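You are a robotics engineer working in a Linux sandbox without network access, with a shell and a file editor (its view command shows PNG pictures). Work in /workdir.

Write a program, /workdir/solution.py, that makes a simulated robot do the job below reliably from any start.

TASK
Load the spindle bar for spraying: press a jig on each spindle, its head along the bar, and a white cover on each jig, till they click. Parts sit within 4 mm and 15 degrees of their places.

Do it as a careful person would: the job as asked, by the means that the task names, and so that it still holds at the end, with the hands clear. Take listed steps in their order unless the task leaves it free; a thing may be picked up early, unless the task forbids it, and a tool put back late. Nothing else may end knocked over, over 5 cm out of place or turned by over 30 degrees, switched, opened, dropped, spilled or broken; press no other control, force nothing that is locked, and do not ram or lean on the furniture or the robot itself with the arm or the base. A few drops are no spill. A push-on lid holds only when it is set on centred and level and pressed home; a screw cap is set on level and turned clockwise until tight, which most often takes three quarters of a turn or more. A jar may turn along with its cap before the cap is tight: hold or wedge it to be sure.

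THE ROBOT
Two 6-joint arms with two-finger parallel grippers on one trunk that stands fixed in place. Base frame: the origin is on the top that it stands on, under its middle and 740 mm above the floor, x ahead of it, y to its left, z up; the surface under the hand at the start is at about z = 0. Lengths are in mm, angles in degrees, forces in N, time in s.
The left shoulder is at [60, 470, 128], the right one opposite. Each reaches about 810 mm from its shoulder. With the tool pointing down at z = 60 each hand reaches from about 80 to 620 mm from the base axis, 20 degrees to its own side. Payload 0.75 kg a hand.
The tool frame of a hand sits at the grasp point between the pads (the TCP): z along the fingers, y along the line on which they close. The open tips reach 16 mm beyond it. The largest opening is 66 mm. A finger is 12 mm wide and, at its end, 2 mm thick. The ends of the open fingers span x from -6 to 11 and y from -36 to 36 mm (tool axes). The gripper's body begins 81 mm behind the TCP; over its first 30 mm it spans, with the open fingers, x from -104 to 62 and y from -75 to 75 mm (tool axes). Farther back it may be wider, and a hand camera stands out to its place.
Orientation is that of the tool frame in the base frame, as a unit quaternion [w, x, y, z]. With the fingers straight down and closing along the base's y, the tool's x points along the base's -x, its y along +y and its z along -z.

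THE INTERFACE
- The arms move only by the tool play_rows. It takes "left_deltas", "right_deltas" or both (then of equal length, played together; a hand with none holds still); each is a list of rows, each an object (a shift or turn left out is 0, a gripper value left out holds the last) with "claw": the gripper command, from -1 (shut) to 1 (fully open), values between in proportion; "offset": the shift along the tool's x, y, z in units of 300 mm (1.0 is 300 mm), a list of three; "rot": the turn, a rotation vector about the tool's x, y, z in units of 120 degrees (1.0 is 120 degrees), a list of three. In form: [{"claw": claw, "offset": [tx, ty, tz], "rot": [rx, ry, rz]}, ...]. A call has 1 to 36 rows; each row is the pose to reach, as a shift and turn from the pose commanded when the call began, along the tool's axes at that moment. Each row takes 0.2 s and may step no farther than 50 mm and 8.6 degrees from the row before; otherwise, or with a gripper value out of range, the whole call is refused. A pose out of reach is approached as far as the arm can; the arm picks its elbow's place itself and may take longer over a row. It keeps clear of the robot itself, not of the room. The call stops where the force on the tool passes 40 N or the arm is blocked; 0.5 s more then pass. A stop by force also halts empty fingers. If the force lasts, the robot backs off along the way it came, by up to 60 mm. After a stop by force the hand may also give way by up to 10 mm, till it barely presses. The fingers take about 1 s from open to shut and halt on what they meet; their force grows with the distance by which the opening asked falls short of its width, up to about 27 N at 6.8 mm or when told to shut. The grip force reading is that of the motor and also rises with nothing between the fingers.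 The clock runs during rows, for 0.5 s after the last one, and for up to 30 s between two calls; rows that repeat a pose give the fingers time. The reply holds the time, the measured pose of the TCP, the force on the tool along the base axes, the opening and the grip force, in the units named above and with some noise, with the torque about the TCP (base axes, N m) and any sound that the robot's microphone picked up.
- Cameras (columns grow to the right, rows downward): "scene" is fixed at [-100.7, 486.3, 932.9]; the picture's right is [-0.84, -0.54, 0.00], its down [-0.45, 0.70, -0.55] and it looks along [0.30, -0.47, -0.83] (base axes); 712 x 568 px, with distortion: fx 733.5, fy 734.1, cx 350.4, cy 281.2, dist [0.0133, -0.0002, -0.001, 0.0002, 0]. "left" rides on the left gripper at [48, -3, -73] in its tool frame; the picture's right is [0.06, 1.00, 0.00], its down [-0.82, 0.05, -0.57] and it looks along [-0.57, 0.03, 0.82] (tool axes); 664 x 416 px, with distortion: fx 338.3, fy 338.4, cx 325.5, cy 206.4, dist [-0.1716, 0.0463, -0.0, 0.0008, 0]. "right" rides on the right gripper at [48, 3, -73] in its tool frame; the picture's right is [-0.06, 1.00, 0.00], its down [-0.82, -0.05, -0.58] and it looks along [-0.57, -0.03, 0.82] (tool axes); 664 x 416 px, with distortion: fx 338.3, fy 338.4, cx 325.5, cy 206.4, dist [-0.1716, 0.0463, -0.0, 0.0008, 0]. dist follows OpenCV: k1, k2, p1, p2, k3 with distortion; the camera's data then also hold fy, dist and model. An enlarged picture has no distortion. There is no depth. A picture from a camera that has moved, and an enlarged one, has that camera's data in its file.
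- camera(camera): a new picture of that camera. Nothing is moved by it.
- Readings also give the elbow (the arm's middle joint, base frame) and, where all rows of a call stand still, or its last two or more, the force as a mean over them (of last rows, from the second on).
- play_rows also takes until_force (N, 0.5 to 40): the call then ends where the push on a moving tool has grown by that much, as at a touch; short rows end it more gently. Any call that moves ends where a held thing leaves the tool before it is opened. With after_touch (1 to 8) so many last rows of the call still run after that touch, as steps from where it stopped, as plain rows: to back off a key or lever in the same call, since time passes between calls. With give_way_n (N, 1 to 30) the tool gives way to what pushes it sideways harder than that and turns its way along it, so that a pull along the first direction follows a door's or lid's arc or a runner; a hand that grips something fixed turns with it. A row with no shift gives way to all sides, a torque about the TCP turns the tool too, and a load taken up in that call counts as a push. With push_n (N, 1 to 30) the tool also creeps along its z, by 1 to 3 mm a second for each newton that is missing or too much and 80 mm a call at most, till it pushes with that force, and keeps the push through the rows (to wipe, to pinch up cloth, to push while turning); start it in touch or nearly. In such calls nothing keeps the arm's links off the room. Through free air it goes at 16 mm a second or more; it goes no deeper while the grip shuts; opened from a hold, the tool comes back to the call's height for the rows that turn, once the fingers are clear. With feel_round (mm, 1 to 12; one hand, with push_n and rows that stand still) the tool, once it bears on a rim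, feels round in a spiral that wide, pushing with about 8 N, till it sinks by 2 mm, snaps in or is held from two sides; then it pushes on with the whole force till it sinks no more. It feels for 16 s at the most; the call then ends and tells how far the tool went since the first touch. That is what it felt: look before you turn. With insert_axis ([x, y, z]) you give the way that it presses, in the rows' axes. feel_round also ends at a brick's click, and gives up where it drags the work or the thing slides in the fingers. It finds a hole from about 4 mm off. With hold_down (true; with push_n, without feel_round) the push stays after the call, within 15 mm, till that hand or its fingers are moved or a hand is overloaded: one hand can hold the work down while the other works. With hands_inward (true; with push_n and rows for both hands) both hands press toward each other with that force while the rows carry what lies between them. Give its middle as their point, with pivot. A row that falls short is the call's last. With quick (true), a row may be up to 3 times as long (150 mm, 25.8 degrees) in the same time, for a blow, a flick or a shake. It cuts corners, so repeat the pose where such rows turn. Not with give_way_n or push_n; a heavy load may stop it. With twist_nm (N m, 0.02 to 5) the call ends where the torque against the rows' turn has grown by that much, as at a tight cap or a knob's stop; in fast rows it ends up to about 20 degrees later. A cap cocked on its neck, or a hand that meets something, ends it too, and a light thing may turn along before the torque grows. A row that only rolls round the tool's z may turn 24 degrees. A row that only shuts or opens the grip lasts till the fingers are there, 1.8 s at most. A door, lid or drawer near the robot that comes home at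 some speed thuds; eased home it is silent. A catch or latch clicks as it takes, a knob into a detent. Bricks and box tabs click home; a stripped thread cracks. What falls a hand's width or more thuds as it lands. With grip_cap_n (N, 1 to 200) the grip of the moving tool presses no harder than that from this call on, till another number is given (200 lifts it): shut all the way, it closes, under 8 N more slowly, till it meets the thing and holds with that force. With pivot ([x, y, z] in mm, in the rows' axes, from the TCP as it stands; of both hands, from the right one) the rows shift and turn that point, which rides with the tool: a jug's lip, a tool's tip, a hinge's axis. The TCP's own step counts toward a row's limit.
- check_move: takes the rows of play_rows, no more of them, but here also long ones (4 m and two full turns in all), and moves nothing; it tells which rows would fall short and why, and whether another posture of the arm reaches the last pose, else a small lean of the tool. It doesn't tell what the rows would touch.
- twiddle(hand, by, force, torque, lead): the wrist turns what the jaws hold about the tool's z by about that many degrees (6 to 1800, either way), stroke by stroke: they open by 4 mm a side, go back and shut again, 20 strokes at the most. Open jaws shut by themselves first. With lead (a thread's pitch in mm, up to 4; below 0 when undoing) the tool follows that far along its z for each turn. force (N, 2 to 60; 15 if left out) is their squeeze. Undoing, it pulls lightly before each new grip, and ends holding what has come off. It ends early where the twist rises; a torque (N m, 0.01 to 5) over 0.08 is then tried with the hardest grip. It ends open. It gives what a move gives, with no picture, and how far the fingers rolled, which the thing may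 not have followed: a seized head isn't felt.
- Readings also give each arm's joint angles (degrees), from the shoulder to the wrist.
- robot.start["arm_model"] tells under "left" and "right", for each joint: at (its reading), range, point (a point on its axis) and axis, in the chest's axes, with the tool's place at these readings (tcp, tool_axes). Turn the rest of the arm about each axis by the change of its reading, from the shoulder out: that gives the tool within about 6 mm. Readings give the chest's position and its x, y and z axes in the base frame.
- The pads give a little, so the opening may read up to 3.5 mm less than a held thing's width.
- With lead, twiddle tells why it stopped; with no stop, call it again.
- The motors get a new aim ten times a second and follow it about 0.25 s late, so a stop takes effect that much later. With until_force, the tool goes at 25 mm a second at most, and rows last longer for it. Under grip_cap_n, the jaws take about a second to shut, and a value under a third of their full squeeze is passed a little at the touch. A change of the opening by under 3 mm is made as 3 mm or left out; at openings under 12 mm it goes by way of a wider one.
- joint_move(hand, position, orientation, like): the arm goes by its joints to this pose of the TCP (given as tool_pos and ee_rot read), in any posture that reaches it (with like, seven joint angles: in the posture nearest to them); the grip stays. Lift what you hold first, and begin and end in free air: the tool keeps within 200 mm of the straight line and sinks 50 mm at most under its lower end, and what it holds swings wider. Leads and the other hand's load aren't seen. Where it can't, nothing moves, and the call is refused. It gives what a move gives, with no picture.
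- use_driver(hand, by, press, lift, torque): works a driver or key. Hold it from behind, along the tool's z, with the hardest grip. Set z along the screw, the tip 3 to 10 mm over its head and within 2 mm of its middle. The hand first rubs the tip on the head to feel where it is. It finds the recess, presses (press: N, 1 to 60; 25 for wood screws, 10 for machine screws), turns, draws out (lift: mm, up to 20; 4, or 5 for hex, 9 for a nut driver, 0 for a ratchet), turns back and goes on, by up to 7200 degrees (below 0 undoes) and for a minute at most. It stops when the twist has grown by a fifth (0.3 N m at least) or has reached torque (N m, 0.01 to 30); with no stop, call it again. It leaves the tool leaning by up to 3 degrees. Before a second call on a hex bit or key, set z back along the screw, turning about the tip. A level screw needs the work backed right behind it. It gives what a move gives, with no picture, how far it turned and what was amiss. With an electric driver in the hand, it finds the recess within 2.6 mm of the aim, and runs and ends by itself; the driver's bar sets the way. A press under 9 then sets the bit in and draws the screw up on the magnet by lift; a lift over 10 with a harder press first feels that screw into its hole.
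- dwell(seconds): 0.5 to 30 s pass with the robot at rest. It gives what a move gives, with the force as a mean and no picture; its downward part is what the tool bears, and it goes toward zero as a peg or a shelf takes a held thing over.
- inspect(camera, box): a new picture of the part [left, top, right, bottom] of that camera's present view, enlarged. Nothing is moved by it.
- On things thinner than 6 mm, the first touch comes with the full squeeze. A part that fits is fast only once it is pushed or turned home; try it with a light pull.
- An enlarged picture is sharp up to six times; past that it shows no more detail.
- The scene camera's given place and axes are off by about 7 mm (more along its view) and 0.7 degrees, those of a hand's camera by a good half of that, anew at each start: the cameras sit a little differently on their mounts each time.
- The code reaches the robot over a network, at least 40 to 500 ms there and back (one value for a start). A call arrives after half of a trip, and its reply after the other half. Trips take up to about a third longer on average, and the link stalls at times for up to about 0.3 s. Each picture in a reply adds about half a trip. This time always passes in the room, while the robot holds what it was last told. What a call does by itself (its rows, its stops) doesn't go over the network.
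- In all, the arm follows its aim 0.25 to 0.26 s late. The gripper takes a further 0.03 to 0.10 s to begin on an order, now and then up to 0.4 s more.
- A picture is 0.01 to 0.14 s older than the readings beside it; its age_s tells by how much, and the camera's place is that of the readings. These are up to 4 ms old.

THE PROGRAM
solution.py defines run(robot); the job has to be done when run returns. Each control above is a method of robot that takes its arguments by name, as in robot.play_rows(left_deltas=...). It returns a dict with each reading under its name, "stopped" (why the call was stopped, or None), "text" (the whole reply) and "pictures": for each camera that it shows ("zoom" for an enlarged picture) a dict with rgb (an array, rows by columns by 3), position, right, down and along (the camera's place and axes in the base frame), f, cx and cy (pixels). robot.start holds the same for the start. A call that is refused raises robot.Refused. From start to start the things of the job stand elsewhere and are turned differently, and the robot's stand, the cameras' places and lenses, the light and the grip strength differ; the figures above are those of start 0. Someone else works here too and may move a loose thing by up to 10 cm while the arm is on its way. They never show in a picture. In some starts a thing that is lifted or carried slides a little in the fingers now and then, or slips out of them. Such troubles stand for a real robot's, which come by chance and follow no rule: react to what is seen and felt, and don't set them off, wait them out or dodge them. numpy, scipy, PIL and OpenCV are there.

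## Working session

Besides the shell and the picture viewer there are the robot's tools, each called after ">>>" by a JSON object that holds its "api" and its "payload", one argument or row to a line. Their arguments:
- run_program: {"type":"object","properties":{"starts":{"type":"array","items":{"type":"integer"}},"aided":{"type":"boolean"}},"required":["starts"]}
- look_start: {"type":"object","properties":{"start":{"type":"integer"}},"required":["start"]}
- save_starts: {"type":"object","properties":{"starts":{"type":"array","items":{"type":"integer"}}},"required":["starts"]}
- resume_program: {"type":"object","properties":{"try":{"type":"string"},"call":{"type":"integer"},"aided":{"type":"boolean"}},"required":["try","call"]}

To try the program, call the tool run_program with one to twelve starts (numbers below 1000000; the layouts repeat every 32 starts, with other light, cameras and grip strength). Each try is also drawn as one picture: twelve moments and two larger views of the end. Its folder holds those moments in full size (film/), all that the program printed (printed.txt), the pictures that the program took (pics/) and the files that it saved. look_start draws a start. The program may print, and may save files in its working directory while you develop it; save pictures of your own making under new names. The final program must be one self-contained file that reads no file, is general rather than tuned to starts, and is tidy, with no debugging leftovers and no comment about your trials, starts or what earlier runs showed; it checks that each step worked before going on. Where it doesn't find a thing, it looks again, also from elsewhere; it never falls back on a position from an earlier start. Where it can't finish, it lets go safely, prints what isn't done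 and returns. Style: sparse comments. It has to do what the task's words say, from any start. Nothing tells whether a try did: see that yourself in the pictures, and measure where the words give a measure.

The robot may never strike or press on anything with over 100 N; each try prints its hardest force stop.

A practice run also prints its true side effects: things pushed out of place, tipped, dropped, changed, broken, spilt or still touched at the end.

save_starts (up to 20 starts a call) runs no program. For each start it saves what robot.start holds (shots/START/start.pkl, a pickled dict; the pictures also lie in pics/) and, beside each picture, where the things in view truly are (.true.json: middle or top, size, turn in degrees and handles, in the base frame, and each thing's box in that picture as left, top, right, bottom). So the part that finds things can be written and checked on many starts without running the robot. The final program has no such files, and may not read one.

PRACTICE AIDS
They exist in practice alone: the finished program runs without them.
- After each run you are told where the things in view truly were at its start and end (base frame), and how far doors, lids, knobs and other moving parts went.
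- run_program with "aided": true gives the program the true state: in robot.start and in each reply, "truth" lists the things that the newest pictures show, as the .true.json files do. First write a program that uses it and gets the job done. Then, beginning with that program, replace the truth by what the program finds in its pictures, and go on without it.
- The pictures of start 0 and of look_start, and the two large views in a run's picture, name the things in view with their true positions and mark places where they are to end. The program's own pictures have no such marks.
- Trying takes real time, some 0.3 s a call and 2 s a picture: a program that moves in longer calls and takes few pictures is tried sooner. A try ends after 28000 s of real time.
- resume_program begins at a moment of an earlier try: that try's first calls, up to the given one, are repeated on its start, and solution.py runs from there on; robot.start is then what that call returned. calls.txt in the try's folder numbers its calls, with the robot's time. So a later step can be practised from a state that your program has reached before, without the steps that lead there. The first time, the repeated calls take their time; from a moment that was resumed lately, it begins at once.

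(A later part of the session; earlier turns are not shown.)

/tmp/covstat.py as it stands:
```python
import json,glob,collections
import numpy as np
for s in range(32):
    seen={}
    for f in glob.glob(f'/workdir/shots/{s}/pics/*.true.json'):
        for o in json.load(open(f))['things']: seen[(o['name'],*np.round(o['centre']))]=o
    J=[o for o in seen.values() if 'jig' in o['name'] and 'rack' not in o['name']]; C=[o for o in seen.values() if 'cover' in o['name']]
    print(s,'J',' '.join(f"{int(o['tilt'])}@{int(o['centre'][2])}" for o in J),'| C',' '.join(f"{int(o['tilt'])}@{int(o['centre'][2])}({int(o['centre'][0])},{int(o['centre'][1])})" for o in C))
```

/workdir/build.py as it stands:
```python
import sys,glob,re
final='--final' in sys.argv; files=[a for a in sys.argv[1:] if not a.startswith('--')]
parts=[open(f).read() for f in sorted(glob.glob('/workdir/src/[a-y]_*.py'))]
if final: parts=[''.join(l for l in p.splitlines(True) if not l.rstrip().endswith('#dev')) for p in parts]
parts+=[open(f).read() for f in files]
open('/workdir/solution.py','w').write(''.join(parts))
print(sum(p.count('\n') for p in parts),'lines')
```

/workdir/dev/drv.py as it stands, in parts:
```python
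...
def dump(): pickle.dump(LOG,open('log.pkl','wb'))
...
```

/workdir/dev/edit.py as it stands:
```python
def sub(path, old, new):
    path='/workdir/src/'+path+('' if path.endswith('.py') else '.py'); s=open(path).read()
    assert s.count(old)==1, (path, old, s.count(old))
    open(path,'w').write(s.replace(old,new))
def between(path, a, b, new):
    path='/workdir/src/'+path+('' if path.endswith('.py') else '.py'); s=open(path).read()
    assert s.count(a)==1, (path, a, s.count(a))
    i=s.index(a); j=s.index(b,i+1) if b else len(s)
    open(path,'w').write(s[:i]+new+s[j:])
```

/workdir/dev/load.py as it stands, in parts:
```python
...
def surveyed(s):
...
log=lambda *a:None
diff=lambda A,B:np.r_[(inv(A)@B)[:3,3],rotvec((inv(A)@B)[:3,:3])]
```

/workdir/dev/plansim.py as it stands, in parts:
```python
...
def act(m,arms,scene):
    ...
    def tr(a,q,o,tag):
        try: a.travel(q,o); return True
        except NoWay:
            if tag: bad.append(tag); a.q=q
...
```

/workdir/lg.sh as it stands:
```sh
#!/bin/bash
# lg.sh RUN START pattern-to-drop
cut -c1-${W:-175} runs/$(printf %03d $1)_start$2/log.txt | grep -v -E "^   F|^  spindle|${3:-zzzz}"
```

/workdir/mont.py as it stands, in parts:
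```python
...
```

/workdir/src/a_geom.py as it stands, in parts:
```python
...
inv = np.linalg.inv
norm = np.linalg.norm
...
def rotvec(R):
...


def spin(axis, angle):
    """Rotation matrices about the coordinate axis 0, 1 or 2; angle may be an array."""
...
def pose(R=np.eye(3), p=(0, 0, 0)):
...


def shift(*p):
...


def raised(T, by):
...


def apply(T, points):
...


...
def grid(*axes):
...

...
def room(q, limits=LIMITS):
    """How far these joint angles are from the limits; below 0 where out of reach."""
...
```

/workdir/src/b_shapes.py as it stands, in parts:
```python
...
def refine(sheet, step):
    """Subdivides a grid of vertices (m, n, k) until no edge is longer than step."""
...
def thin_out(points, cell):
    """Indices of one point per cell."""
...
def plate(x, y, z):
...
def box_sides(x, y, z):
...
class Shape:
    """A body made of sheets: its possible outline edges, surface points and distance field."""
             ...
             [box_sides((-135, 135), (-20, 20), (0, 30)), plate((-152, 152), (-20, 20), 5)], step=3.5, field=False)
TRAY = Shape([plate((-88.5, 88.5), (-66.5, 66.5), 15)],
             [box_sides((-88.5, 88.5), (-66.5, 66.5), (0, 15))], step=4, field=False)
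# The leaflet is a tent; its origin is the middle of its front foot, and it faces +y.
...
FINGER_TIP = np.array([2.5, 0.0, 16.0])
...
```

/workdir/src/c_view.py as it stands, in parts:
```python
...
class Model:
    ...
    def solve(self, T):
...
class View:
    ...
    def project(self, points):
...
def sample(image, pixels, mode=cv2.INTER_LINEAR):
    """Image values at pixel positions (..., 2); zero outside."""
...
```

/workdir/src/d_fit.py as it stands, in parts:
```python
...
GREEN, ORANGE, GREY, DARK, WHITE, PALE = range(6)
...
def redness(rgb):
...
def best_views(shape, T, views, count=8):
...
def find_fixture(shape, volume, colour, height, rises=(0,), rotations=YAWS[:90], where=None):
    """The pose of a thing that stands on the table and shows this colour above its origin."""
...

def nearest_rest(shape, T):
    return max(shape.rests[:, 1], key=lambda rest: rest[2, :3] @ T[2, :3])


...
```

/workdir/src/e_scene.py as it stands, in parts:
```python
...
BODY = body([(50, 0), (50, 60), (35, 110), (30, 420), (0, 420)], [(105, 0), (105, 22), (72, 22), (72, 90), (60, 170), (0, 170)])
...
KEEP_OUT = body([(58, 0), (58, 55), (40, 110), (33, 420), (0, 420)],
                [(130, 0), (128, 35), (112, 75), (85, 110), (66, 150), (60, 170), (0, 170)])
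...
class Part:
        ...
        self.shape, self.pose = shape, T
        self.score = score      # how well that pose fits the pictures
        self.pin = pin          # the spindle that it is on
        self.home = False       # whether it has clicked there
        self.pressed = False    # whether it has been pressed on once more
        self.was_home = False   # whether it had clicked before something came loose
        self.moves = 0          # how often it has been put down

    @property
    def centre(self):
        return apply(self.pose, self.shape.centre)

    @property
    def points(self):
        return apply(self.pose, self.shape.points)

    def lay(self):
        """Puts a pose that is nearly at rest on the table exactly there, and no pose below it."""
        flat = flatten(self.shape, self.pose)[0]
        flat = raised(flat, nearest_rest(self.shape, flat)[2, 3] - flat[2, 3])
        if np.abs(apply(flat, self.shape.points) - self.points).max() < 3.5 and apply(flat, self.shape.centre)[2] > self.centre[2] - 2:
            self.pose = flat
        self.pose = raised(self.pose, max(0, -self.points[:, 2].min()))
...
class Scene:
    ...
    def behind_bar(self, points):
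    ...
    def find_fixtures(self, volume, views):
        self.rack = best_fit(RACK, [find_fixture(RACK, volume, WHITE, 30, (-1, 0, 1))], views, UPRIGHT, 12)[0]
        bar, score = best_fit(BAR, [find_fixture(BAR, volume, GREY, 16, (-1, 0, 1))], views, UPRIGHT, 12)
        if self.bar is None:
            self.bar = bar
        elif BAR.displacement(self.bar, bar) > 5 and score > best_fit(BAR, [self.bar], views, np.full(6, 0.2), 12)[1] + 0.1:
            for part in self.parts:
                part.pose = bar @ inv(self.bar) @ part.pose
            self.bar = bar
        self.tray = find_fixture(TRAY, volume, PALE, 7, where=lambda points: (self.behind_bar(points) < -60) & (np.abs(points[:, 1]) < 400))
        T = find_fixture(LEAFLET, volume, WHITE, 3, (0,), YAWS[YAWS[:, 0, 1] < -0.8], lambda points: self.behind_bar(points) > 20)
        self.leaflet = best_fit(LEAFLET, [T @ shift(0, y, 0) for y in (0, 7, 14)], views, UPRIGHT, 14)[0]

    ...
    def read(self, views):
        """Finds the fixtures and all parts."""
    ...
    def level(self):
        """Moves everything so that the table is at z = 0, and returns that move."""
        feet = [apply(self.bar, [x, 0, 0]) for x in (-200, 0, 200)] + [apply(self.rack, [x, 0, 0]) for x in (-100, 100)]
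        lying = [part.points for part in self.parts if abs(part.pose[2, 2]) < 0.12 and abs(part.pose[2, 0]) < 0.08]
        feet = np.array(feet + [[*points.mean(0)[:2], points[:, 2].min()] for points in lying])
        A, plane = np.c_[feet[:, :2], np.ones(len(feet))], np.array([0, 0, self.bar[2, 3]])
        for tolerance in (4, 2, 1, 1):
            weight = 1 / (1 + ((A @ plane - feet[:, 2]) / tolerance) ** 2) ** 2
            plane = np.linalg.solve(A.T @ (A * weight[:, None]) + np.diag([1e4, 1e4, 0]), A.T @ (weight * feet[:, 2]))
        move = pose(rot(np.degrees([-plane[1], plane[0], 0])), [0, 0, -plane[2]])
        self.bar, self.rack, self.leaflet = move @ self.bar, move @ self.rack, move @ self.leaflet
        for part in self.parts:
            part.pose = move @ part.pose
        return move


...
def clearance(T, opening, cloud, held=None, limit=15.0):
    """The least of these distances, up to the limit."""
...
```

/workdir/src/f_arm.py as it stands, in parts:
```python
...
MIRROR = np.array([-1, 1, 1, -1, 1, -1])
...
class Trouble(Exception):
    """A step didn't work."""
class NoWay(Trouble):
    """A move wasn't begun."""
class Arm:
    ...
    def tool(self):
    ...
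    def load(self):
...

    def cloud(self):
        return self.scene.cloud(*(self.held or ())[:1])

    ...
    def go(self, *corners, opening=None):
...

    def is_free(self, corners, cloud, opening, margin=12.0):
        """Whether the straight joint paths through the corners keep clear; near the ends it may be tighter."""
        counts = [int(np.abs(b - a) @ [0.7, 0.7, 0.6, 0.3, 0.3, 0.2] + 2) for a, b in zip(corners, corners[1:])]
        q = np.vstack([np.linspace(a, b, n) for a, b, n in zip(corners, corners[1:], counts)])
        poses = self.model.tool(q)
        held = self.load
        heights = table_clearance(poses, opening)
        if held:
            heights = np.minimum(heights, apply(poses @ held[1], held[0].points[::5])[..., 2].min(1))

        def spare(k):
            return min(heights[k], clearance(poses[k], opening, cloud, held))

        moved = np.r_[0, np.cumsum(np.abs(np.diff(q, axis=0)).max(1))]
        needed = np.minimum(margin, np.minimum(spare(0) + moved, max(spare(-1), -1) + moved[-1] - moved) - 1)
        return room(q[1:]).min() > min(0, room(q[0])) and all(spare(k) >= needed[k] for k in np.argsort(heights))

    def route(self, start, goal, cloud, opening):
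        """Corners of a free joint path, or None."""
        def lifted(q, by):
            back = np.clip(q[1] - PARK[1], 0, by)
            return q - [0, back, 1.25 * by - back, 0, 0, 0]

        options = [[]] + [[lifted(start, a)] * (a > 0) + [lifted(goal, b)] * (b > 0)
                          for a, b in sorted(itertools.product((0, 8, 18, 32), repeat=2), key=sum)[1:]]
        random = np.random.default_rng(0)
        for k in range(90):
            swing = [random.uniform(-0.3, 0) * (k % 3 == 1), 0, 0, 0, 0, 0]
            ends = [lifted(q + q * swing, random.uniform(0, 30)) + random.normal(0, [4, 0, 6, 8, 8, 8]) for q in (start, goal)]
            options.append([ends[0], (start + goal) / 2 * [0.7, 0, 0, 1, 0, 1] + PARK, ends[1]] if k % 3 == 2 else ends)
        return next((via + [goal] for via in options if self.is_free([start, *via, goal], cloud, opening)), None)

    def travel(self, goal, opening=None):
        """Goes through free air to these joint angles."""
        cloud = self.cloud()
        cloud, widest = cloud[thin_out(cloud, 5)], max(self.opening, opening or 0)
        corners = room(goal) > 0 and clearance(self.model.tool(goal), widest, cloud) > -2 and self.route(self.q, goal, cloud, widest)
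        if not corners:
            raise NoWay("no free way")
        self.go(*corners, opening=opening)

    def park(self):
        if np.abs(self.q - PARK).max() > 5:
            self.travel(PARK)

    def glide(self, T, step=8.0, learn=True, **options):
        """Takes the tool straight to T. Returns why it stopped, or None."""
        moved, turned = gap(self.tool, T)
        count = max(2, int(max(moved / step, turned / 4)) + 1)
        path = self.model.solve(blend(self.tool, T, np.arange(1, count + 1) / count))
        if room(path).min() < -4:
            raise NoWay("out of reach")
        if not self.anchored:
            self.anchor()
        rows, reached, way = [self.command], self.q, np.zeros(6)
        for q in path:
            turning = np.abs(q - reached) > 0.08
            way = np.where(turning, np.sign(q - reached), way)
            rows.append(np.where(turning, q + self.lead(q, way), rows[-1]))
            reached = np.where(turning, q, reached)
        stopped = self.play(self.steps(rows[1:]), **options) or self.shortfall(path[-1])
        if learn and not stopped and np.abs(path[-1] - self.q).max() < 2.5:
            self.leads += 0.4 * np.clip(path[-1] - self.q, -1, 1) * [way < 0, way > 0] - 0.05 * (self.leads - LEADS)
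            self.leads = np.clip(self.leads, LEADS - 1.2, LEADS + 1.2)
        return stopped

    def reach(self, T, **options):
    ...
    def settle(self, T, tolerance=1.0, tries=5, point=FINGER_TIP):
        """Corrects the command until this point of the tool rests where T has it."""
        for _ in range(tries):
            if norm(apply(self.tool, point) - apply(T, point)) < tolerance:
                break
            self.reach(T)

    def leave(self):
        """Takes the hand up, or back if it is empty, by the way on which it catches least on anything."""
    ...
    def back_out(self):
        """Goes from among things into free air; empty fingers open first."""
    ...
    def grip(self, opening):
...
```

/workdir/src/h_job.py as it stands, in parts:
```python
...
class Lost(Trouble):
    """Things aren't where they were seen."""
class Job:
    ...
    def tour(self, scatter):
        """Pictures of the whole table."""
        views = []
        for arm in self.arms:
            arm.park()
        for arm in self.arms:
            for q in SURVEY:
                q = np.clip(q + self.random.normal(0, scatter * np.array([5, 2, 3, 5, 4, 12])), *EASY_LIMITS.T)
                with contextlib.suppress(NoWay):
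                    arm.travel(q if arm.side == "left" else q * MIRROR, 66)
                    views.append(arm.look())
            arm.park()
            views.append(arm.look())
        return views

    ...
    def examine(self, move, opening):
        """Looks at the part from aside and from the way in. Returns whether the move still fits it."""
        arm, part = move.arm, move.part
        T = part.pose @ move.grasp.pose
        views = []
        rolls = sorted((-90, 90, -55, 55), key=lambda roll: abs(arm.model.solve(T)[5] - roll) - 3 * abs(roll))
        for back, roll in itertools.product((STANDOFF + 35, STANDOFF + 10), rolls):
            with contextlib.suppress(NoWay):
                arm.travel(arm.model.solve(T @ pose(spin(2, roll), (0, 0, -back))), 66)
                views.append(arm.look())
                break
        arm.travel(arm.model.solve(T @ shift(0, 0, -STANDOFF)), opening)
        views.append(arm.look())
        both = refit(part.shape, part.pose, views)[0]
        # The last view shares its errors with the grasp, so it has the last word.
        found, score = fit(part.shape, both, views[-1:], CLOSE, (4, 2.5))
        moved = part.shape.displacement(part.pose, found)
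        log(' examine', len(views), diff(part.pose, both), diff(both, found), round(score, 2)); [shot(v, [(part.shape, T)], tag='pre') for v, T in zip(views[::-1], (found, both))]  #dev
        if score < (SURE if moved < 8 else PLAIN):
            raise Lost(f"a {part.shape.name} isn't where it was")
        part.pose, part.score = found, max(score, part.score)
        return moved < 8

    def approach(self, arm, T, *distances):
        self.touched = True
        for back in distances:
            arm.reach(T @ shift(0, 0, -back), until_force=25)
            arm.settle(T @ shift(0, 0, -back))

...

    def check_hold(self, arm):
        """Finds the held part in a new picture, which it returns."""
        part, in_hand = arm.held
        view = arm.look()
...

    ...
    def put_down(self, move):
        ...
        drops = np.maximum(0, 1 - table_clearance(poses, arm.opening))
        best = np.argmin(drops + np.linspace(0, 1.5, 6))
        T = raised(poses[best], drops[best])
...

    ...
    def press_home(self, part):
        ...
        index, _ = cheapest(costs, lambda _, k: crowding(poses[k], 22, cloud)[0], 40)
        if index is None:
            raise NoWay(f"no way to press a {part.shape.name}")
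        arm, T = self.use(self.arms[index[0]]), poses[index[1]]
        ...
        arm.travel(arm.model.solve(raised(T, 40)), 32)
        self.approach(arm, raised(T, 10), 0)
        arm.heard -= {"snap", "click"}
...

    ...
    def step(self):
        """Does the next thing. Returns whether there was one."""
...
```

```bash
cd /workdir && cat /tmp/in.py; python dev/covstat.py runs/025_start5 | cut -c1-260; ./lg.sh 25 5 | tail -32; python dev/covstat.py runs/025_start23 | cut -c1-200
```

```text
import sys,time; sys.argv=['x']; t=time.time()
src=open('/workdir/dev/plansim.py').read().split("if __name__")[0]; exec(src)
scene,arms=cached(5)
for a in arms: a.park()
for k,p in enumerate(scene.of(JIG)): p.pose=scene.place(JIG,k); p.pin=k
c=scene.of(COVER)[0]
for p in scene.of(COVER)[1:]: scene.parts.remove(p)
c.pose=pose(spin(2,60),(360,-360,0))@ON_END[0]
m=next_move(scene,arms); T=c.pose@m.grasp.pose; arm=m.arm; q=arm.model.solve(T@shift(0,0,-STANDOFF)); print(q)
cloud=arm.cloud()
for b in (80,55):
  for r in sorted((-90,90,-55,55),key=lambda r:abs(arm.model.solve(T)[5]-r)-3*abs(r)):
    qa=arm.model.solve(T@pose(spin(2,r),(0,0,-b)))
    print(b,r,qa.round(),room(qa).round(),clearance(arm.model.tool(qa),66,cloud,limit=40.),arm.route(PARK,qa,cloud,66) is not None,arm.route(qa,q,cloud,66) is not None,arm.route(qa,PARK,cloud,66) is not None)
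print('park->in',arm.route(PARK,q,cloud,36) is not None,arm.route(PARK,q,cloud,66) is not None,clearance(arm.model.tool(q),66,cloud,limit=40.),table_clearance(arm.model.tool(q),66),table_clearance(arm.model.tool(q),36))
for k in np.linspace(0,1,8):
    qq=q-[0,18*k,4.5*k,0,0,0]; TT=arm.model.tool(qq); print(apply(TT,FINGER_TIP).round(),clearance(TT,66,cloud,limit=40.),table_clearance(TT,66).round(1),room(qq).round(1))
== runs/025_start5
rc [322,-3,12] -> 280.,-40.,-1.,0.,0. c16.9 tip[-12,0,-1] a[0.5,-0.8,-0.3] ex0.97 op33.6/33.2 @13 THUD T:Trouble stopped in row 6 (right hand): the held thin S
lj [110,244,30] -> 295.,316.7,0.,-1.,0. c9.6 tip[0,6,29] a[0.0,0.9,0.5] ex0.67 op10.6/12 @16
rc [373,-104,29] -> 360.,-320.,1.,0.,0. c26.0 tip[-1,2,1] a[-0.5,0.9,-0.0] ex0.93 op29.4/29.0 @26
rc [336,-151,12] -> 322.9,-150.2,'NUDGE' c29.1 tip[-5,9,-14] a[0.5,-0.9,-0.0] ex0.93
lj [152,249,9] -> 175.,43.3,0.,1.,0.1 c8.5 tip[0,-3,25] a[0.0,-1.0,-0.3] ex0.77 op10.6/12 @32
rj [200,0,9] -> 0 c1.2 tip[0,-2,25] a[0.0,-0.8,-0.6] ex0.82![-5,-1,-6,0,11,1]
rc [326,-150,12] -> 120.,0.,1.,0.,0. c22.6 tip[-1,-2,1] a[-0.5,-0.9,-0.0] ex0.85 op29.1/29.0 @44
lj [315,160,15] -> 175.,43.3,0.,-1.,0. c9.0 tip[0,5,26] a[0.0,1.0,0.0] ex0.72 op10.6/12 @54
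lc [120,0,36] -> 5 c1.8 tip[-3,0,-4] a[-0.5,0.0,-0.9] ex0.67 op23.8/24.2 @64 seatT
rc [360,-320,36] -> 1 c2.7 tip[-5,0,-3] a[-0.7,0.0,-0.7] ex0.89 op23.8/24.2 @70 seatT
lc [111,51,12] -> 120.,0.,1.,0.,0. c8.9 tip[-4,8,1] a[-0.5,0.9,-0.0] ex0.95 op28.0/28.8 @76
rc [120,0,36] -> 0 c2.1 tip[-5,0,-3] a[-0.7,0.0,-0.7] ex0.8 op23.8/24.2 @80 seatT
rc [173,-315,12] -> 360.,-360.,1.,0.,0. c9.9 tip[-4,-8,1] a[-0.5,-0.9,-0.0] ex0.93 op28.0/28.8 @86
rc [360,-360,36] -> 2 c1.9 tip[-3,0,-4] a[-0.5,0.0,-0.9] T:NoWay no free way
rc [360,-360,36] -> 2 c9.2 tip[-15,0,-4] a[-0.5,0.0,-0.9] T:NoWay no free way
rc [33,-210,12] -> 120.,40.,-1.,0.,0. c10.7 tip[4,7,1] a[0.5,0.9,-0.0] T:NoWay no free way T:NoWay no free way T:NoWay no free way T:NoWay no free way T:NoWay no free way T:NoWay no free way T:NoWay no free way T:NoWay no free way
   !! right ['heard: snap'] None 1080.8
   pushed [ 0.9 -0.  -2.3  0.2 -0.3  0. ] F [-1.1 -1.   1.6]
 seat True [ 1.3  0.7 -0.4  1.2 -0.9  0.4] 0.89
[84]MOVE right cover [ 173.  -315.2   12.1] (array([ 360., -360.]), array([1., 0., 0.])) 9.9 tip[-4 -8  1] a[-0.5 -0.9 -0. ] x[-0.9  0.5  0. ] 40.8 1084.6
 examine 2 [ 0.4 -0.8  0.5 -0.2  0.  -0. ] [ 0.1  0.2 -0.2  0.9 -0.   1. ] 0.93
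[85][86] grasp [-0.5  0.6  0.2 -0.  -0.1 -0.1] [ 0.3 -0.5  2.2] opening 28.0 28.8 [-0.7  0.4  0.7 -0.3  0.1  0.1] [0.6 1.2 2.5]
 in hand [ 0.3 -0.5 -0.9  2.4 -0.4 -0.3] 0.87 0.87 28.0
[87] in hand [ 0.1 -0.4 -0.1  0.7  0.2 -1.5] 0.83 0.83 28.0
[88] down [-0.   0.5 -0.5 -0.2  0.1  0.1] [0.2 1.3 2.4] 12.4 0.3
MOVE right cover [ 360.1 -359.9   36.1] 2 1.9 tip[-3  0 -4] a[-0.5  0.  -0.9] x[-0.9  0.   0.5] 36.2 1118.2
TROUBLE NoWay no free way
  leave [-1.   0.   0.3] 8.0
MOVE right cover [ 360.1 -359.9   36.1] 2 9.2 tip[-15   0  -4] a[-0.5  0.  -0.9] x[-0.9  0.   0.5] 36.2 1133.2
TROUBLE NoWay no free way
  leave [-0.7 -0.7  0.3] 2464.9
MOVE right cover [  32.9 -210.1   12.1] (array([120.,  40.]), array([-1.,  0.,  0.])) 10.7 tip[4 7 1] a[ 0.5  0.9 -0. ] x[ 0.9 -0.5  0. ] 40.8 1139.0
TROUBLE NoWay no free way
  leave [-1.   0.   0.3] 3152.0
TROUBLE NoWay no free way
  leave [-1.   0.   0.3] 3110.5
TROUBLE NoWay no free way
  leave [-1.   0.   0.3] 3100.3
TROUBLE NoWay no free way
  leave [-1.   0.   0.3] 3095.4
TROUBLE NoWay no free way
  leave [-1.   0.   0.3] 3090.3
TROUBLE NoWay no free way
  leave [-1.   0.   0.3] 3090.3
TROUBLE NoWay no free way
  leave [-1.   0.   0.3] 3090.3
TROUBLE NoWay no free way
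  leave [-1.   0.   0.3] 3085.6
== runs/025_start23
lj [384,88,9] -> 225.,83.3,0.,1.,0.1 c10.9 tip[0,-3,50] a[0.0,-1.0,-0.2] ex0.87 op10.1/10.5 @13
rj [494,20,44] -> 335.,-236.7,0.,-1.,0. c20.4 tip[0,5,26] a[0.0,1.0,0.0] ex0.73 op10.8/12 @17
rc [393,-152,12] -> 360.,-280.,-1.,0.,0. c21.9 tip[0,0,-1] a[0.5,-0.8,-0.3] ex0.94 op33.4/33.2 @33
lj [217,230,10] -> 175.,203.3,0.,-1.,0. c8.2 tip[-1,3,25] a[-0.3,0.9,-0.3] ex0.81 op11.0/12 @43
rc [360,-280,36] -> 1 c2.8 tip[3,0,-4] a[0.5,0.0,-0.9] ex0.84 op23.7/24.2 @53 seatT
rc [328,-81,19] -> 0 c6.0 tip[1,0,0] a[0.3,0.0,-1.0] ex0.84 op23.7/24.2 @59 seatT
lc [146,76,12] -> 120.,40.,1.,0.,0. c8.4 tip[-4,8,1] a[-0.5,0.9,-0.0] ex0.95 op28.1/28.8 @65
rc [120,40,36] -> 2 c1.7 tip[-3,0,-4] a[-0.5,0.0,-0.9] ex0.71 op23.7/24.2 @69 seatT
rc [171,-216,12] -> 120.,-200.,-1.,0.,0. c9.2 tip[4,7,1] a[0.5,0.9,-0.0] ex0.96 op28.8/28.8 @75
lc [120,-200,36] -> 3 c1.8 tip[3,0,-4] a[0.5,0.0,-0.9] ex0.89 op23.7/24.2 @79 seatT
lc [110,-40,12] -> 120.,40.,1.,0.,0. c10.9 tip[8,8,1] a[-0.5,0.9,-0.0] ex0.94 op27.8/28.8 @85
lc [120,40,36] -> 4 c1.6 tip[-3,0,-4] a[-0.5,0.0,-0.9] ex0.81 op23.7/24.2 @89 seatT
lc [278,4,12] -> 240.,40.,-1.,0.,0. c13.9 tip[16,-7,1] a[0.5,-0.9,-0.0] ex0.91 op28.1/28.8 @95 T:NoWay out of reach  @97 RP
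lc [240,40,12] -> 240.,40.,-1.,0.,0. c12.1 tip[4,-7,1] a[0.5,-0.9,-0.0] ex0.0![3,7,-8,0,-10,0] T:Lost a cover isn't where it was  @100 S
lc [189,103,16] -> 200.,120.,-1.,0.,0. c9.1 tip[3,0,2] a[0.5,0.0,0.9] ex0.83 op23.5/24.2 @102
lc [200,120,36] -> 5 c2.3 tip[5,0,-3] a[0.7,0.0,-0.7] ex0.81 op23.7/24.2 @106 seatT S
```

```bash
cd /workdir && OMP_NUM_THREADS=1 python /tmp/in.py; ./lg.sh 25 23 | grep -n -A22 'MOVE left cover \[278' | cut -c1-200
```

```text
[ -24.9    -0.38  151.13   82.78   59.97 -141.41]
80 -90 [-33.  -5. 151.  74.  66. 133.] 14.0 -9.347702026367188 False False False
80 -55 [-33.  -5. 151.  74.  66. 168.] -2.0 -9.562286376953125 False False True
80 90 [-33.  -5. 151.  74.  66. -47.] 14.0 -9.347702026367188 False False True
80 55 [-33.  -5. 151.  74.  66. -82.] 14.0 -8.49615478515625 False False True
55 -90 [-27.  -2. 151.  80.  61. 130.] 14.0 0.07000732421875 True False True
55 -55 [-27.  -2. 151.  80.  61. 165.] 1.0 6.268726966180322 True False True
55 90 [-27.  -2. 151.  80.  61. -50.] 14.0 0.07000732421875 True False True
55 55 [-27.  -2. 151.  80.  61. -85.] 14.0 2.8731617885599476 True False True
park->in False False 8.266346996513517 38.375336052119216 38.375336052119216
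[ 343. -390.   55.] 8.266346996513517 38.4 13.9
[ 349. -393.   68.] 5.076178969871004 49.3 14.5
[ 355. -395.   80.] 3.7851937698445166 60.9 15.2
[ 360. -398.   94.] 4.697076600733482 72.9 15.8
[ 364. -399.  108.] 6.671385597959821 85.5 16.3
[ 368. -401.  122.] 6.100029817677504 98.5 14.0
[ 371. -402.  136.] 6.859598089596602 111.9 11.7
[ 373. -403.  151.] 6.8790287311369855 125.7 9.3
188:[93]MOVE left cover [278.5   3.5  12.1] (array([240.,  40.]), array([-1.,  0.,  0.])) 13.9 tip[16 -7  1] a[ 0.5 -0.9 -0. ] x[ 0.9  0.5 -0. ] 40.8 1210.4
189- examine 2 [ 0.7 -0.5  0.  -0.2  0.   0.1] [-0.1  0.3 -0.2  0.5  0.  -0.4] 0.91
190-[94][95] grasp [ 0.1 -0.8  0.6  0.2 -0.1 -0.1] [ 1.5 -6.2 -2.1] opening 28.1 28.8 [-0.2 -1.  -0.   0.3  0.  -0.2] [ 0.5 -3.6  0.6]
191- in hand [-1.9 -0.  -1.3  1.4  0.4  0.6] 0.8 0.8 28.1
192-[96] in hand [ 0.4 -1.4  0.3 -0.   0.3  2.2] 0.75 0.75 28.1
193-[97]TROUBLE NoWay out of reach
194- REPLAN (array([240.,  40.]), array([0., 1., 0.])) 32.3
195- in hand [-0.3  1.6 -0.4  0.7 -0.2 -1. ] 0.84 0.84 28.1
196-[98] down [-1.   0.3  0.1  0.   0.   0.1] [-1.7  7.3  1.1] 3.1 -0.7
197-MOVE left cover [240.   40.1  12.1] (array([240.,  40.]), array([-1.,  0.,  0.])) 12.1 tip[ 4 -7  1] a[ 0.5 -0.9 -0. ] x[ 0.9  0.5 -0. ] 40.8 1286.1
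198- examine 2 [  3.1   7.3  -8.4  -0.  -10.3   0. ] [ 0.  0.  0.  0. -0. -0.] 0.0
199-[99][100]TROUBLE Lost a cover isn't where it was
200-  leave [0. 0. 1.] 1.1
201-SURVEY 26 j40.72 j00.69 j30.72 j10.73 j50.70 j20.66 c10.73 c30.72 c40.72 c20.66 c00.69 c[189, 103, 16]0.78
202-MOVE left cover [188.7 103.3  15.7] (array([200., 120.]), array([-1.,  0.,  0.])) 9.1 tip[3 0 2] a[0.5 0.  0.9] x[ 0.9  0.  -0.5] 36.2 1364.3
203- examine 2 [-0.5 -0.3 -0.  -0.1 -0.1  0. ] [ 0.5  0.1 -1.1 -0.5 -1.9  0.1] 0.83
204-[101][102] grasp [-0.6 -0.1 -0.2 -0.  -0.4 -0.1] [ 0.9 -0.6  1.5] opening 23.5 24.2 [-0.4  0.3  1.  -0.2 -0.   0.3] [-1.8  1.9  2.6]
205- in hand [ 0.1  0.1  2.  -0.3  3.6  0. ] 0.74 0.74 23.5
206-[103] in hand [ 0.2  0.   0.6  0.9 -0.1 -0.1] 0.75 0.75 23.5
207-[104] down [-0.7  0.3  0.4 -0.2  0.1 -0.2] [-0.8 -1.3  1.6] 10.2 0.4
208-MOVE left cover [199.8 120.   36.1] 5 2.3 tip[ 5  0 -3] a[ 0.7  0.  -0.7] x[0.7 0.  0.7] 36.2 1468.8
209- examine 2 [ 1.6  0.5  0.1 -3.5 -0.1 -0.3] [-0.8  0.1  1.9 -0.2  0.8  0.3] 0.81
210-[105][106] grasp [-0.3  0.5 -0.  -0.   0.2  0.2] [ 3.9 -4.3 -2.7] opening 23.7 24.2 [-0.5  0.5 -0.1 -0.   0.2  0.2] [ 3.4 -3.2  1.3]
```

```bash
cd /workdir && cp -r src old/src_025 && grep -h "  leave" runs/02[0-5]_start*/log.txt | awk '{print $NF}' | sort -n | tail -30 | tr '\n' ' '; python - <<'E'
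import sys; sys.path.insert(0,'/workdir/dev')
from edit import *
# travel with fallback margins
sub('f_arm','''    def cloud(self):
        return self.scene.cloud(*(self.held or ())[:1])''','''    @property
    def bears(self):
        """Whether the hand pushes on something harder than the joints' friction can make it seem."""
        return self.force[2] > 12 or norm(self.force) > 19

    def cloud(self, robot=KEEP_OUT):
        return self.scene.cloud(*(self.held or ())[:1], robot=robot)''')
sub('f_arm','def is_free(self, corners, cloud, opening, margin=12.0):','def is_free(self, corners, cloud, opening, margin):')
sub('f_arm','def route(self, start, goal, cloud, opening):','def route(self, start, goal, cloud, opening, margin):')
sub('f_arm','self.is_free([start, *via, goal], cloud, opening)), None)','self.is_free([start, *via, goal], cloud, opening, margin)), None)')
between('f_arm','    def travel(self','    def park(self','''    def travel(self, goal, opening=None, needed=True):
        """Goes through free air to these joint angles; it passes close to things only if the move is needed."""
        widest = max(self.opening, opening or 0)
        for margin, robot in [(12, KEEP_OUT)] + [(5, KEEP_OUT), (3, BODY)] * needed:
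            cloud = self.cloud(robot)
            cloud = cloud[thin_out(cloud, 5)]
            if room(goal) > 0 and clearance(self.model.tool(goal), widest, cloud) > (-2 if needed else 5):
                corners = self.route(self.q, goal, cloud, widest, margin)
                if corners:
                    if margin < 12: log('  margin', margin)  #dev
                    return self.go(*corners, opening=opening)
        raise NoWay("no free way")

''')
sub('f_arm','''            if norm(apply(self.tool, point) - apply(T, point)) < tolerance:
                break
            self.reach(T)
''','''            if self.bears or norm(apply(self.tool, point) - apply(T, point)) < tolerance:
                break
            self.reach(T)
''')
sub('f_arm','''        if learn and not stopped and np.abs''','''        if learn and not stopped and not self.bears and np.abs''')
sub('f_arm','''        if index is None:
            raise NoWay("no way out")''','''        if index is None or (cost > 400 and not self.held):
            raise NoWay("no way out")''')
sub('h_job','arm.travel(q if arm.side == "left" else q * MIRROR, 66)','arm.travel(q if arm.side == "left" else q * MIRROR, 66, needed=False)')
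sub('h_job','(0, 0, -back))), 66)','(0, 0, -back))), 66, needed=False)')
between('h_job','    def approach(self','    def check_hold(self','''    def approach(self, arm, T):
        """Brings the fingertips exactly to T; they may just touch something there."""
        self.touched = True
        arm.reach(T, until_force=25)
        arm.settle(T)
        if arm.bears:
            log('  bears', diff(T, arm.tool), arm.force)  #dev
            if norm(apply(arm.tool, FINGER_TIP) - apply(T, FINGER_TIP)) > 3:
                raise Trouble("the fingers have met something")
            arm.reach(raised(arm.tool, 0.5), learn=False)

    def straddle(self, move):
        """Lines the open fingers up just before the part, then goes in."""
        x, _, z = (apply(inv(move.grasp.pose), move.part.shape.points) - FINGER_TIP).T
        for back in (np.clip(3 - z[np.abs(x) < 8].min(), 10, 30), 0):
            self.approach(move.arm, move.part.pose @ move.grasp.pose @ shift(0, 0, -back))

    def pick_up(self, move):
        arm, part = move.arm, move.part
        self.straddle(move)
        T = part.pose @ move.grasp.pose; before = diff(T, arm.tool), arm.force  #dev
        arm.grip(0)
        log(' grasp', *before, 'opening', arm.opening, move.grasp.width, diff(T, arm.tool), arm.force)  #dev
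        if abs(arm.opening - move.grasp.width) > 4:
            raise Lost(f"the fingers didn't close on a {part.shape.name} as planned")
        arm.held = part, inv(arm.tool) @ part.pose
        arm.leave()
        self.check_hold(arm)

    def nudge(self, move):
        arm, part = move.arm, move.part
        self.straddle(move)
        arm.grip(move.grasp.centred.width + 1)
        log(' nudged', diff(part.pose @ move.grasp.pose, arm.tool), arm.force, arm.opening)  #dev
        part.pose, part.moves = arm.tool @ inv(move.grasp.centred.pose), part.moves + 1
        part.lay()
        arm.back_out()

''')
sub('h_job','self.approach(arm, raised(T, 10), 0)','self.approach(arm, raised(T, 10))')
sub('h_job','''        best = np.argmin(drops + np.linspace(0, 1.5, 6))''','''        best = np.argmin(drops + np.linspace(0, 1.5, 6) - 5 * np.minimum(0, room(arm.model.solve(poses))))''')
# tray
sub('d_fit','''def nearest_rest(shape, T):''','''def fit_tray(T, views):
    """The clear tray is a little less green than the table: moves its rim onto that step."""
    steps = grid(np.linspace(-6, 6, 9), np.linspace(-6, 6, 9), np.linspace(-4, 4, 5), np.linspace(-3, 3, 5))
    poses, contrast = T @ pose(spin(2, steps[:, 3]), steps[:, :3]), np.zeros(len(steps))
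    edge = refine(box_sides((-1, 1), (-1, 1), (14, 14)), 0.15)[0]
    for view in best_views(TRAY, T, views, 12):
        image = redness(cv2.GaussianBlur(view.rgb.astype(np.float32), (0, 0), 0.7))
        image[(image > -0.1) | (view.free == 0)] = np.nan
        inner, outer = (sample(image, view.project(apply(poses, edge * [88 + by, 66 + by, 1]))) for by in (-1.4, 1.4))
        contrast += np.nansum(np.clip(inner - outer, -0.05, 0.05), 1)
    return poses[contrast.argmax()]


def nearest_rest(shape, T):''')
sub('e_scene','''        self.tray = find_fixture(TRAY, volume, PALE, 7, where=lambda points: (self.behind_bar(points) < -60) & (np.abs(points[:, 1]) < 400))
''','''        T = find_fixture(TRAY, volume, PALE, 7, where=lambda points: (self.behind_bar(points) < -60) & (np.abs(points[:, 1]) < 400))
        self.tray = fit_tray(T, views) * [[1], [1], [1], [1]]
''')
sub('e_scene',"self.tray = fit_tray(T, views) * [[1], [1], [1], [1]]","self.tray = fit_tray(T, views)")
sub('e_scene','''        self.bar, self.rack, self.leaflet = move @ self.bar, move @ self.rack, move @ self.leaflet''','''        self.bar, self.rack, self.tray, self.leaflet = move @ [self.bar, self.rack, self.tray, self.leaflet]''')
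E
cat > /tmp/t3.py <<'E'
exec(open('/workdir/dev/load.py').read())
truth={20:(289.1,-164.7,90),0:(283.5,-119.5,90),1:(280.5,-121.5,90),2:(323.9,-156.6,93.1),5:(232.6,-169.9,90),7:(285.7,-170,90),8:(285,-119,90),13:(302.1,-115.8,91)}
for s in range(32):
    t=truth.get(s,(0,0,0))
    models,views,_=surveyed(s); c=pickle.load(open(f'cache/{s}.pkl','rb')); T0=c['fix'][2]; t0=time.time()
    T=c['level']@fit_tray(T0,views)
    print(s,(T-T0)[:3,3].round(1),round(rotvec(T[:3,:3])[2]-rotvec(T0[:3,:3])[2],1),f"{T[0,3]-t[0]:.1f} {T[1,3]-t[1]:.1f} z{T[2,3]:.1f} {rotvec(T[:3,:3])[2]-t[2]:.1f}",round(time.time()-t0,1),flush=True)
    c['tray']=T; pickle.dump(c,open(f'cache/{s}.pkl','wb'))
E
OMP_NUM_THREADS=2 python /tmp/t3.py
```

```text
5.7 6.2 6.5 6.8 7.6 7.9 8.0 8.3 10.3 11.2 15.5 17.3 18.0 19.6 25.1 25.9 29.3 40.6 49.8 51.5 63.9 2464.9 3085.6 3090.3 3090.3 3090.3 3095.4 3100.3 3110.5 3152.0 0 [1.5 0.  0.3] -0.0 -0.0 0.5 z0.3 -0.0 0.1
1 [ 1.5 -3.   0.1] -0.0 -0.0 -0.5 z0.1 -0.0 0.1
2 [ 3.3 -4.3 -0.9] -1.5 0.4 0.3 z-0.9 -0.6 0.1
3 [ 1.5  0.  -0.2] -0.0 238.5 -170.0 z-0.2 90.0 0.1
4 [-0.  -0.   0.2] -0.0 237.0 -173.0 z0.2 90.0 0.1
5 [ 1.5 -3.   0.5] -0.0 -0.1 -0.1 z0.5 -0.0 0.1
6 [ 0.2  1.5 -0.1] -1.5 330.2 -171.5 z-0.1 82.5 0.1
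7 [0.  0.  0.1] -0.0 -0.7 0.0 z0.1 -0.0 0.1
8 [ 3.   3.  -0.4] -0.0 0.0 -0.0 z-0.4 -0.0 0.1
9 [ 1.5 -0.  -0.8] -0.0 280.5 -119.0 z-0.8 90.0 0.1
10 [ 0.  -0.   0.6] -0.0 237.0 -122.0 z0.6 90.0 0.1
11 [ 1.5  0.  -1.1] -0.0 229.5 -173.0 z-1.1 90.0 0.1
12 [ 3.  6. -3.] -0.0 282.0 -125.0 z-3.0 90.0 0.1
13 [ 1.5 -3.   0.6] -0.0 -0.6 -0.2 z0.6 -1.0 0.1
14 [-0.  -0.   0.1] -0.0 237.0 -170.0 z0.1 90.0 0.1
15 [ 3.  -3.  -0.2] -0.0 285.0 -122.0 z-0.2 90.0 0.1
16 [ 1.5 -1.5 -0.3] -0.0 238.5 -120.5 z-0.3 90.0 0.1
17 [ 0.  -3.  -0.5] -0.0 285.0 -119.0 z-0.5 90.0 0.1
18 [ 1.5  0.  -0.5] -0.0 289.5 -119.0 z-0.5 90.0 0.1
19 [ 1.4 -3.  -0.6] 3.0 238.4 -170.0 z-0.6 91.0 0.1
20 [ 1.5 -0.  -0.4] -0.0 0.4 0.7 z-0.4 -0.0 0.1
21 [0.  4.5 0.5] -0.0 231.0 -171.5 z0.5 90.0 0.1
22 [ 1.6 -1.4 -0.8] -1.5 289.6 -114.4 z-0.8 90.5 0.1
23 [ 1.5  1.5 -1. ] -0.0 286.5 -120.5 z-1.0 90.0 0.1
24 [ 1.5 -1.5 -0. ] -0.0 238.5 -171.5 z-0.0 90.0 0.1
25 [ 1.5 -4.5 -0.9] -0.0 289.5 -120.5 z-0.9 90.0 0.1
26 [3.  0.  0.3] -0.0 288.0 -119.0 z0.3 90.0 0.1
27 [ 1.5  1.5 -0.8] -0.0 283.5 -123.5 z-0.8 90.0 0.1
28 [-0. -0.  0.] -0.0 288.0 -173.0 z0.0 90.0 0.1
29 [ 0.2 -6.   0.3] -1.5 246.2 -161.0 z0.3 90.5 0.1
30 [1.5 1.5 0.4] -0.0 286.5 -117.5 z0.4 90.0 0.1
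31 [ 1.5 -3.   0.7] -0.0 238.5 -173.0 z0.7 90.0 0.1
```

```bash
cd /workdir && python - <<'E'
import sys,pickle; sys.path.insert(0,'/workdir/dev')
from edit import *
sub('b_shapes','''TRAY = Shape([plate((-88.5, 88.5), (-66.5, 66.5), 15)],
             [box_sides((-88.5, 88.5), (-66.5, 66.5), (0, 15))], step=4, field=False)''','''# The tray is light and catches on a finger, so it counts as 2 mm larger all round.
TRAY = Shape([plate((-90, 90), (-68, 68), 15)], [box_sides((-90, 90), (-68, 68), (0, 15))], step=3, field=False)''')
for s in range(32):
    c=pickle.load(open(f'cache/{s}.pkl','rb')); f=list(c['fix']); f[2]=c['tray']; c['fix']=tuple(f); pickle.dump(c,open(f'cache/{s}.pkl','wb'))
E
sed -i 's/try: a.travel(q,o); return True/try: a.travel(q,o,bool(tag)); return True/' dev/plansim.py
(OMP_NUM_THREADS=1 python dev/plansim.py q 20 23 15 13 18 > /tmp/p1.txt 2>&1 &) ; OMP_NUM_THREADS=1 timeout 560 python dev/plansim.py q 5 22 25 4 2 > /tmp/p2.txt 2>&1; sleep 15; cat /tmp/p1.txt /tmp/p2.txt
```

```text
20 20 J0:1 J5:3 Cn:24 Cs:23 J2:5 Js:8 J1:1 Js:10 J4:1 J3:1 C4:2 C0:5 Cs:8 C3:2 Cs:9 C1:2 Cs:9 C2:2 Cs:10 C5:2 56s
23 20 J4:4 J5:3 Js:11 Js:20(12) J2:2 J3:2 Cs:22(11) J1:3 Js:8 J0:1 C1:3 C0:5 Cs:8 C2:2 Cs:9 C3:2 Cs:11 C4:2 Cs:14 C5:2 45s
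15 20 J0:2 J1:2 J5:1 Cs:11 Cn:19 J4:2 J2:2 Cs:15 Js:9 J3:1 C4:2 C0:2 Cs:9 C3:2 Cs:9 C5:2 Cs:9 C1:2 Cs:14 C2:2 43s
13 18 J0:1 J4:1 J2:1 J1:4 J5:5 Js:18 Cs:21(7) J3:1 C1:2 Cs:9 C0:2 Cs:9 C3:2 Cs:9 C2:3 Cs:9 C4:2 C5:10(7) 59s
18 19 J0:1 J4:1 J3:1 J5:1 Cn:24 J1:2 Cs:22 J2:2 C3:2 Cs:9 C5:2 Cs:9 C4:2 Cs:9 C1:2 Cs:9 C0:2 Cs:9 C2:2 32s
5 22 J4:4 J5:3 Cs:17 J3:5 Cn:27 Js:11 J0:1 J2:8 Cs:46 Js:8 J1:1 C3:2 Cs:9 C1:2 Cs:10 C2:2 Cs:10 C0:3 Cs:14 C4:2 Cs:17 C5:2 57s
22 19 J4:1 J0:3 Cs:10 J3:6 J5:17(12) Cs:22 J1:1 J2:1 C4:2!aside C0:2 Cs:9 C1:2 Cs:10 C3:2 Cs:9 C5:2 Cn:23(8) Cs:15 C2:2 42s
25 20 J3:4 J4:4 J2:11 J5:4 Cn:28 Cs:25(9) Js:18 J0:1 Js:12 J1:1 C1:3 C0:5 Cs:9 C2:2 Cs:10 C3:2 Cs:14 C4:2 Cs:17 C5:2 46s
4 20 J1:1 J3:3 J2:5 Js:13 J4:2 J5:14 Js:11 J0:1 Cs:10 C3:2 Cs:10 C1:2 Cs:11 C0:2 Cs:11 C4:2 Cs:11 C5:2 Cs:12 C2:2 55s
2 18 J5:3 J2:3 J3:5 J1:6 Js:7 J4:1 Js:9 J0:2 C0:4 C1:5 Cs:9 C2:2 Cs:9 C3:2 Cs:9 C5:2 Cs:10 C4:2 42s
```

```bash
cd /workdir && (OMP_NUM_THREADS=1 python dev/plansim.py v 20 > /tmp/p1.txt 2>&1 &) ; OMP_NUM_THREADS=1 timeout 560 python dev/plansim.py v 5 > /tmp/p2.txt 2>&1; sleep 8; head -5 /tmp/p1.txt; head -11 /tmp/p2.txt
```

```text
20 J 12 r [333. -19.   9.] -> 0 1.2 pick 0.0 tip[ 0 -2 25] a[ 0.  -0.8 -0.6] x[ 0.   0.6 -0.8] 3.5s []
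20 J 12 l [136. 140.   9.] -> 5 2.6 pick 0.0 tip[ 0 -2 25] a[ 0.  -0.9 -0.5] x[ 0.   0.5 -0.9] 3.3s []
20 C 57 r [392. -86.  12.] -> (array([379., -85.]), 'N') 23.8 pick 4.1 tip[  0   6 -14] a[ 0. -1. -0.] x[-1. -0. -0.] 19.6s []
20 C 31.400000000000002 r [378. -85.  12.] -> (array([160.,   0.]), np.float64(0.0)) 22.9 pick 3.9 tip[24 -9  0] a[-0.3 -1.  -0. ] x[-1.   0.3  0. ] 9.9s []
20 J 20 l [297. 111.  55.] -> 2 5.2 pick 0.0 tip[-14   0  81] a[ 0.5  0.  -0.9] x[0.9 0.  0.5] 3.3s []
5 J 12 l [314. 159.  15.] -> 4 3.9 pick 0.0 tip[-2  6 23] a[-0.2  0.9 -0.5] x[ 0.1 -0.4 -0.9] 3.4s []
5 J 12 l [228. -39.   9.] -> 5 3.3 pick 0.0 tip[ 0 -2 25] a[ 0.  -0.8 -0.6] x[ 0.   0.6 -0.8] 3.1s []
5 C 33.2 r [321.  -3.  12.] -> (array([280., -40.]), np.float64(0.0)) 16.9 pick 4.4 tip[-12   0  -1] a[ 0.5 -0.8 -0.3] x[0.9 0.5 0.2] 16.2s []
5 J 12 l [353. 304.   9.] -> 3 4.7 pick 0.0 tip[ 0 -2 31] a[ 0.  -0.9 -0.5] x[ 0.   0.5 -0.9] 2.3s []
5 C 51 r [ 337. -150.   12.] -> (array([ 327., -149.]), 'N') 27.2 pick 5.6 tip[  5  -8 -10] a[-0.5  0.9 -0. ] x[0.9 0.5 0. ] 6.5s []
5 J 12 l [110. 244.  30.] -> (array([135., -83.]), np.float64(0.0)) 11.2 pick 0.0 tip[ 0  9 26] a[0. 1. 0.] x[ 0.  0. -1.] 9.5s []
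5 J 12 r [160. -40.  11.] -> 0 1.5 pick 0.5 tip[ 0  6 23] a[ 0.   0.9 -0.5] x[-0.  -0.5 -0.9] 1.7s []
5 J 12 l [152. 249.   9.] -> 2 8.0 pick 3.4 tip[ 0 -2 31] a[ 0.  -0.8 -0.6] x[ 0.  -0.6  0.8] 1.9s []
5 C 29.0 r [ 327. -149.   12.] -> (array([200., -40.]), np.float64(0.0)) 46.1 pick 5.8 tip[0 5 1] a[ 0.  1. -0.] x[ 1. -0.  0.] 2.3s []
5 J 12 l [171. 169.   9.] -> (array([ 95., 203.]), np.float64(0.05)) 7.7 pick 0.0 tip[ 0 -3 25] a[ 0.  -1.  -0.3] x[ 0.   0.3 -1. ] 1.0s []
5 J 12 r [120. 160.   9.] -> 1 1.3 pick 0.0 tip[ 0 -1 25] a[ 0.  -0.7 -0.7] x[ 0.   0.7 -0.7] 0.7s []
```

```bash
cd /workdir && python build.py exp/base.py && python -c "import ast;ast.parse(open('solution.py').read())"
```

```text
1983 lines
```

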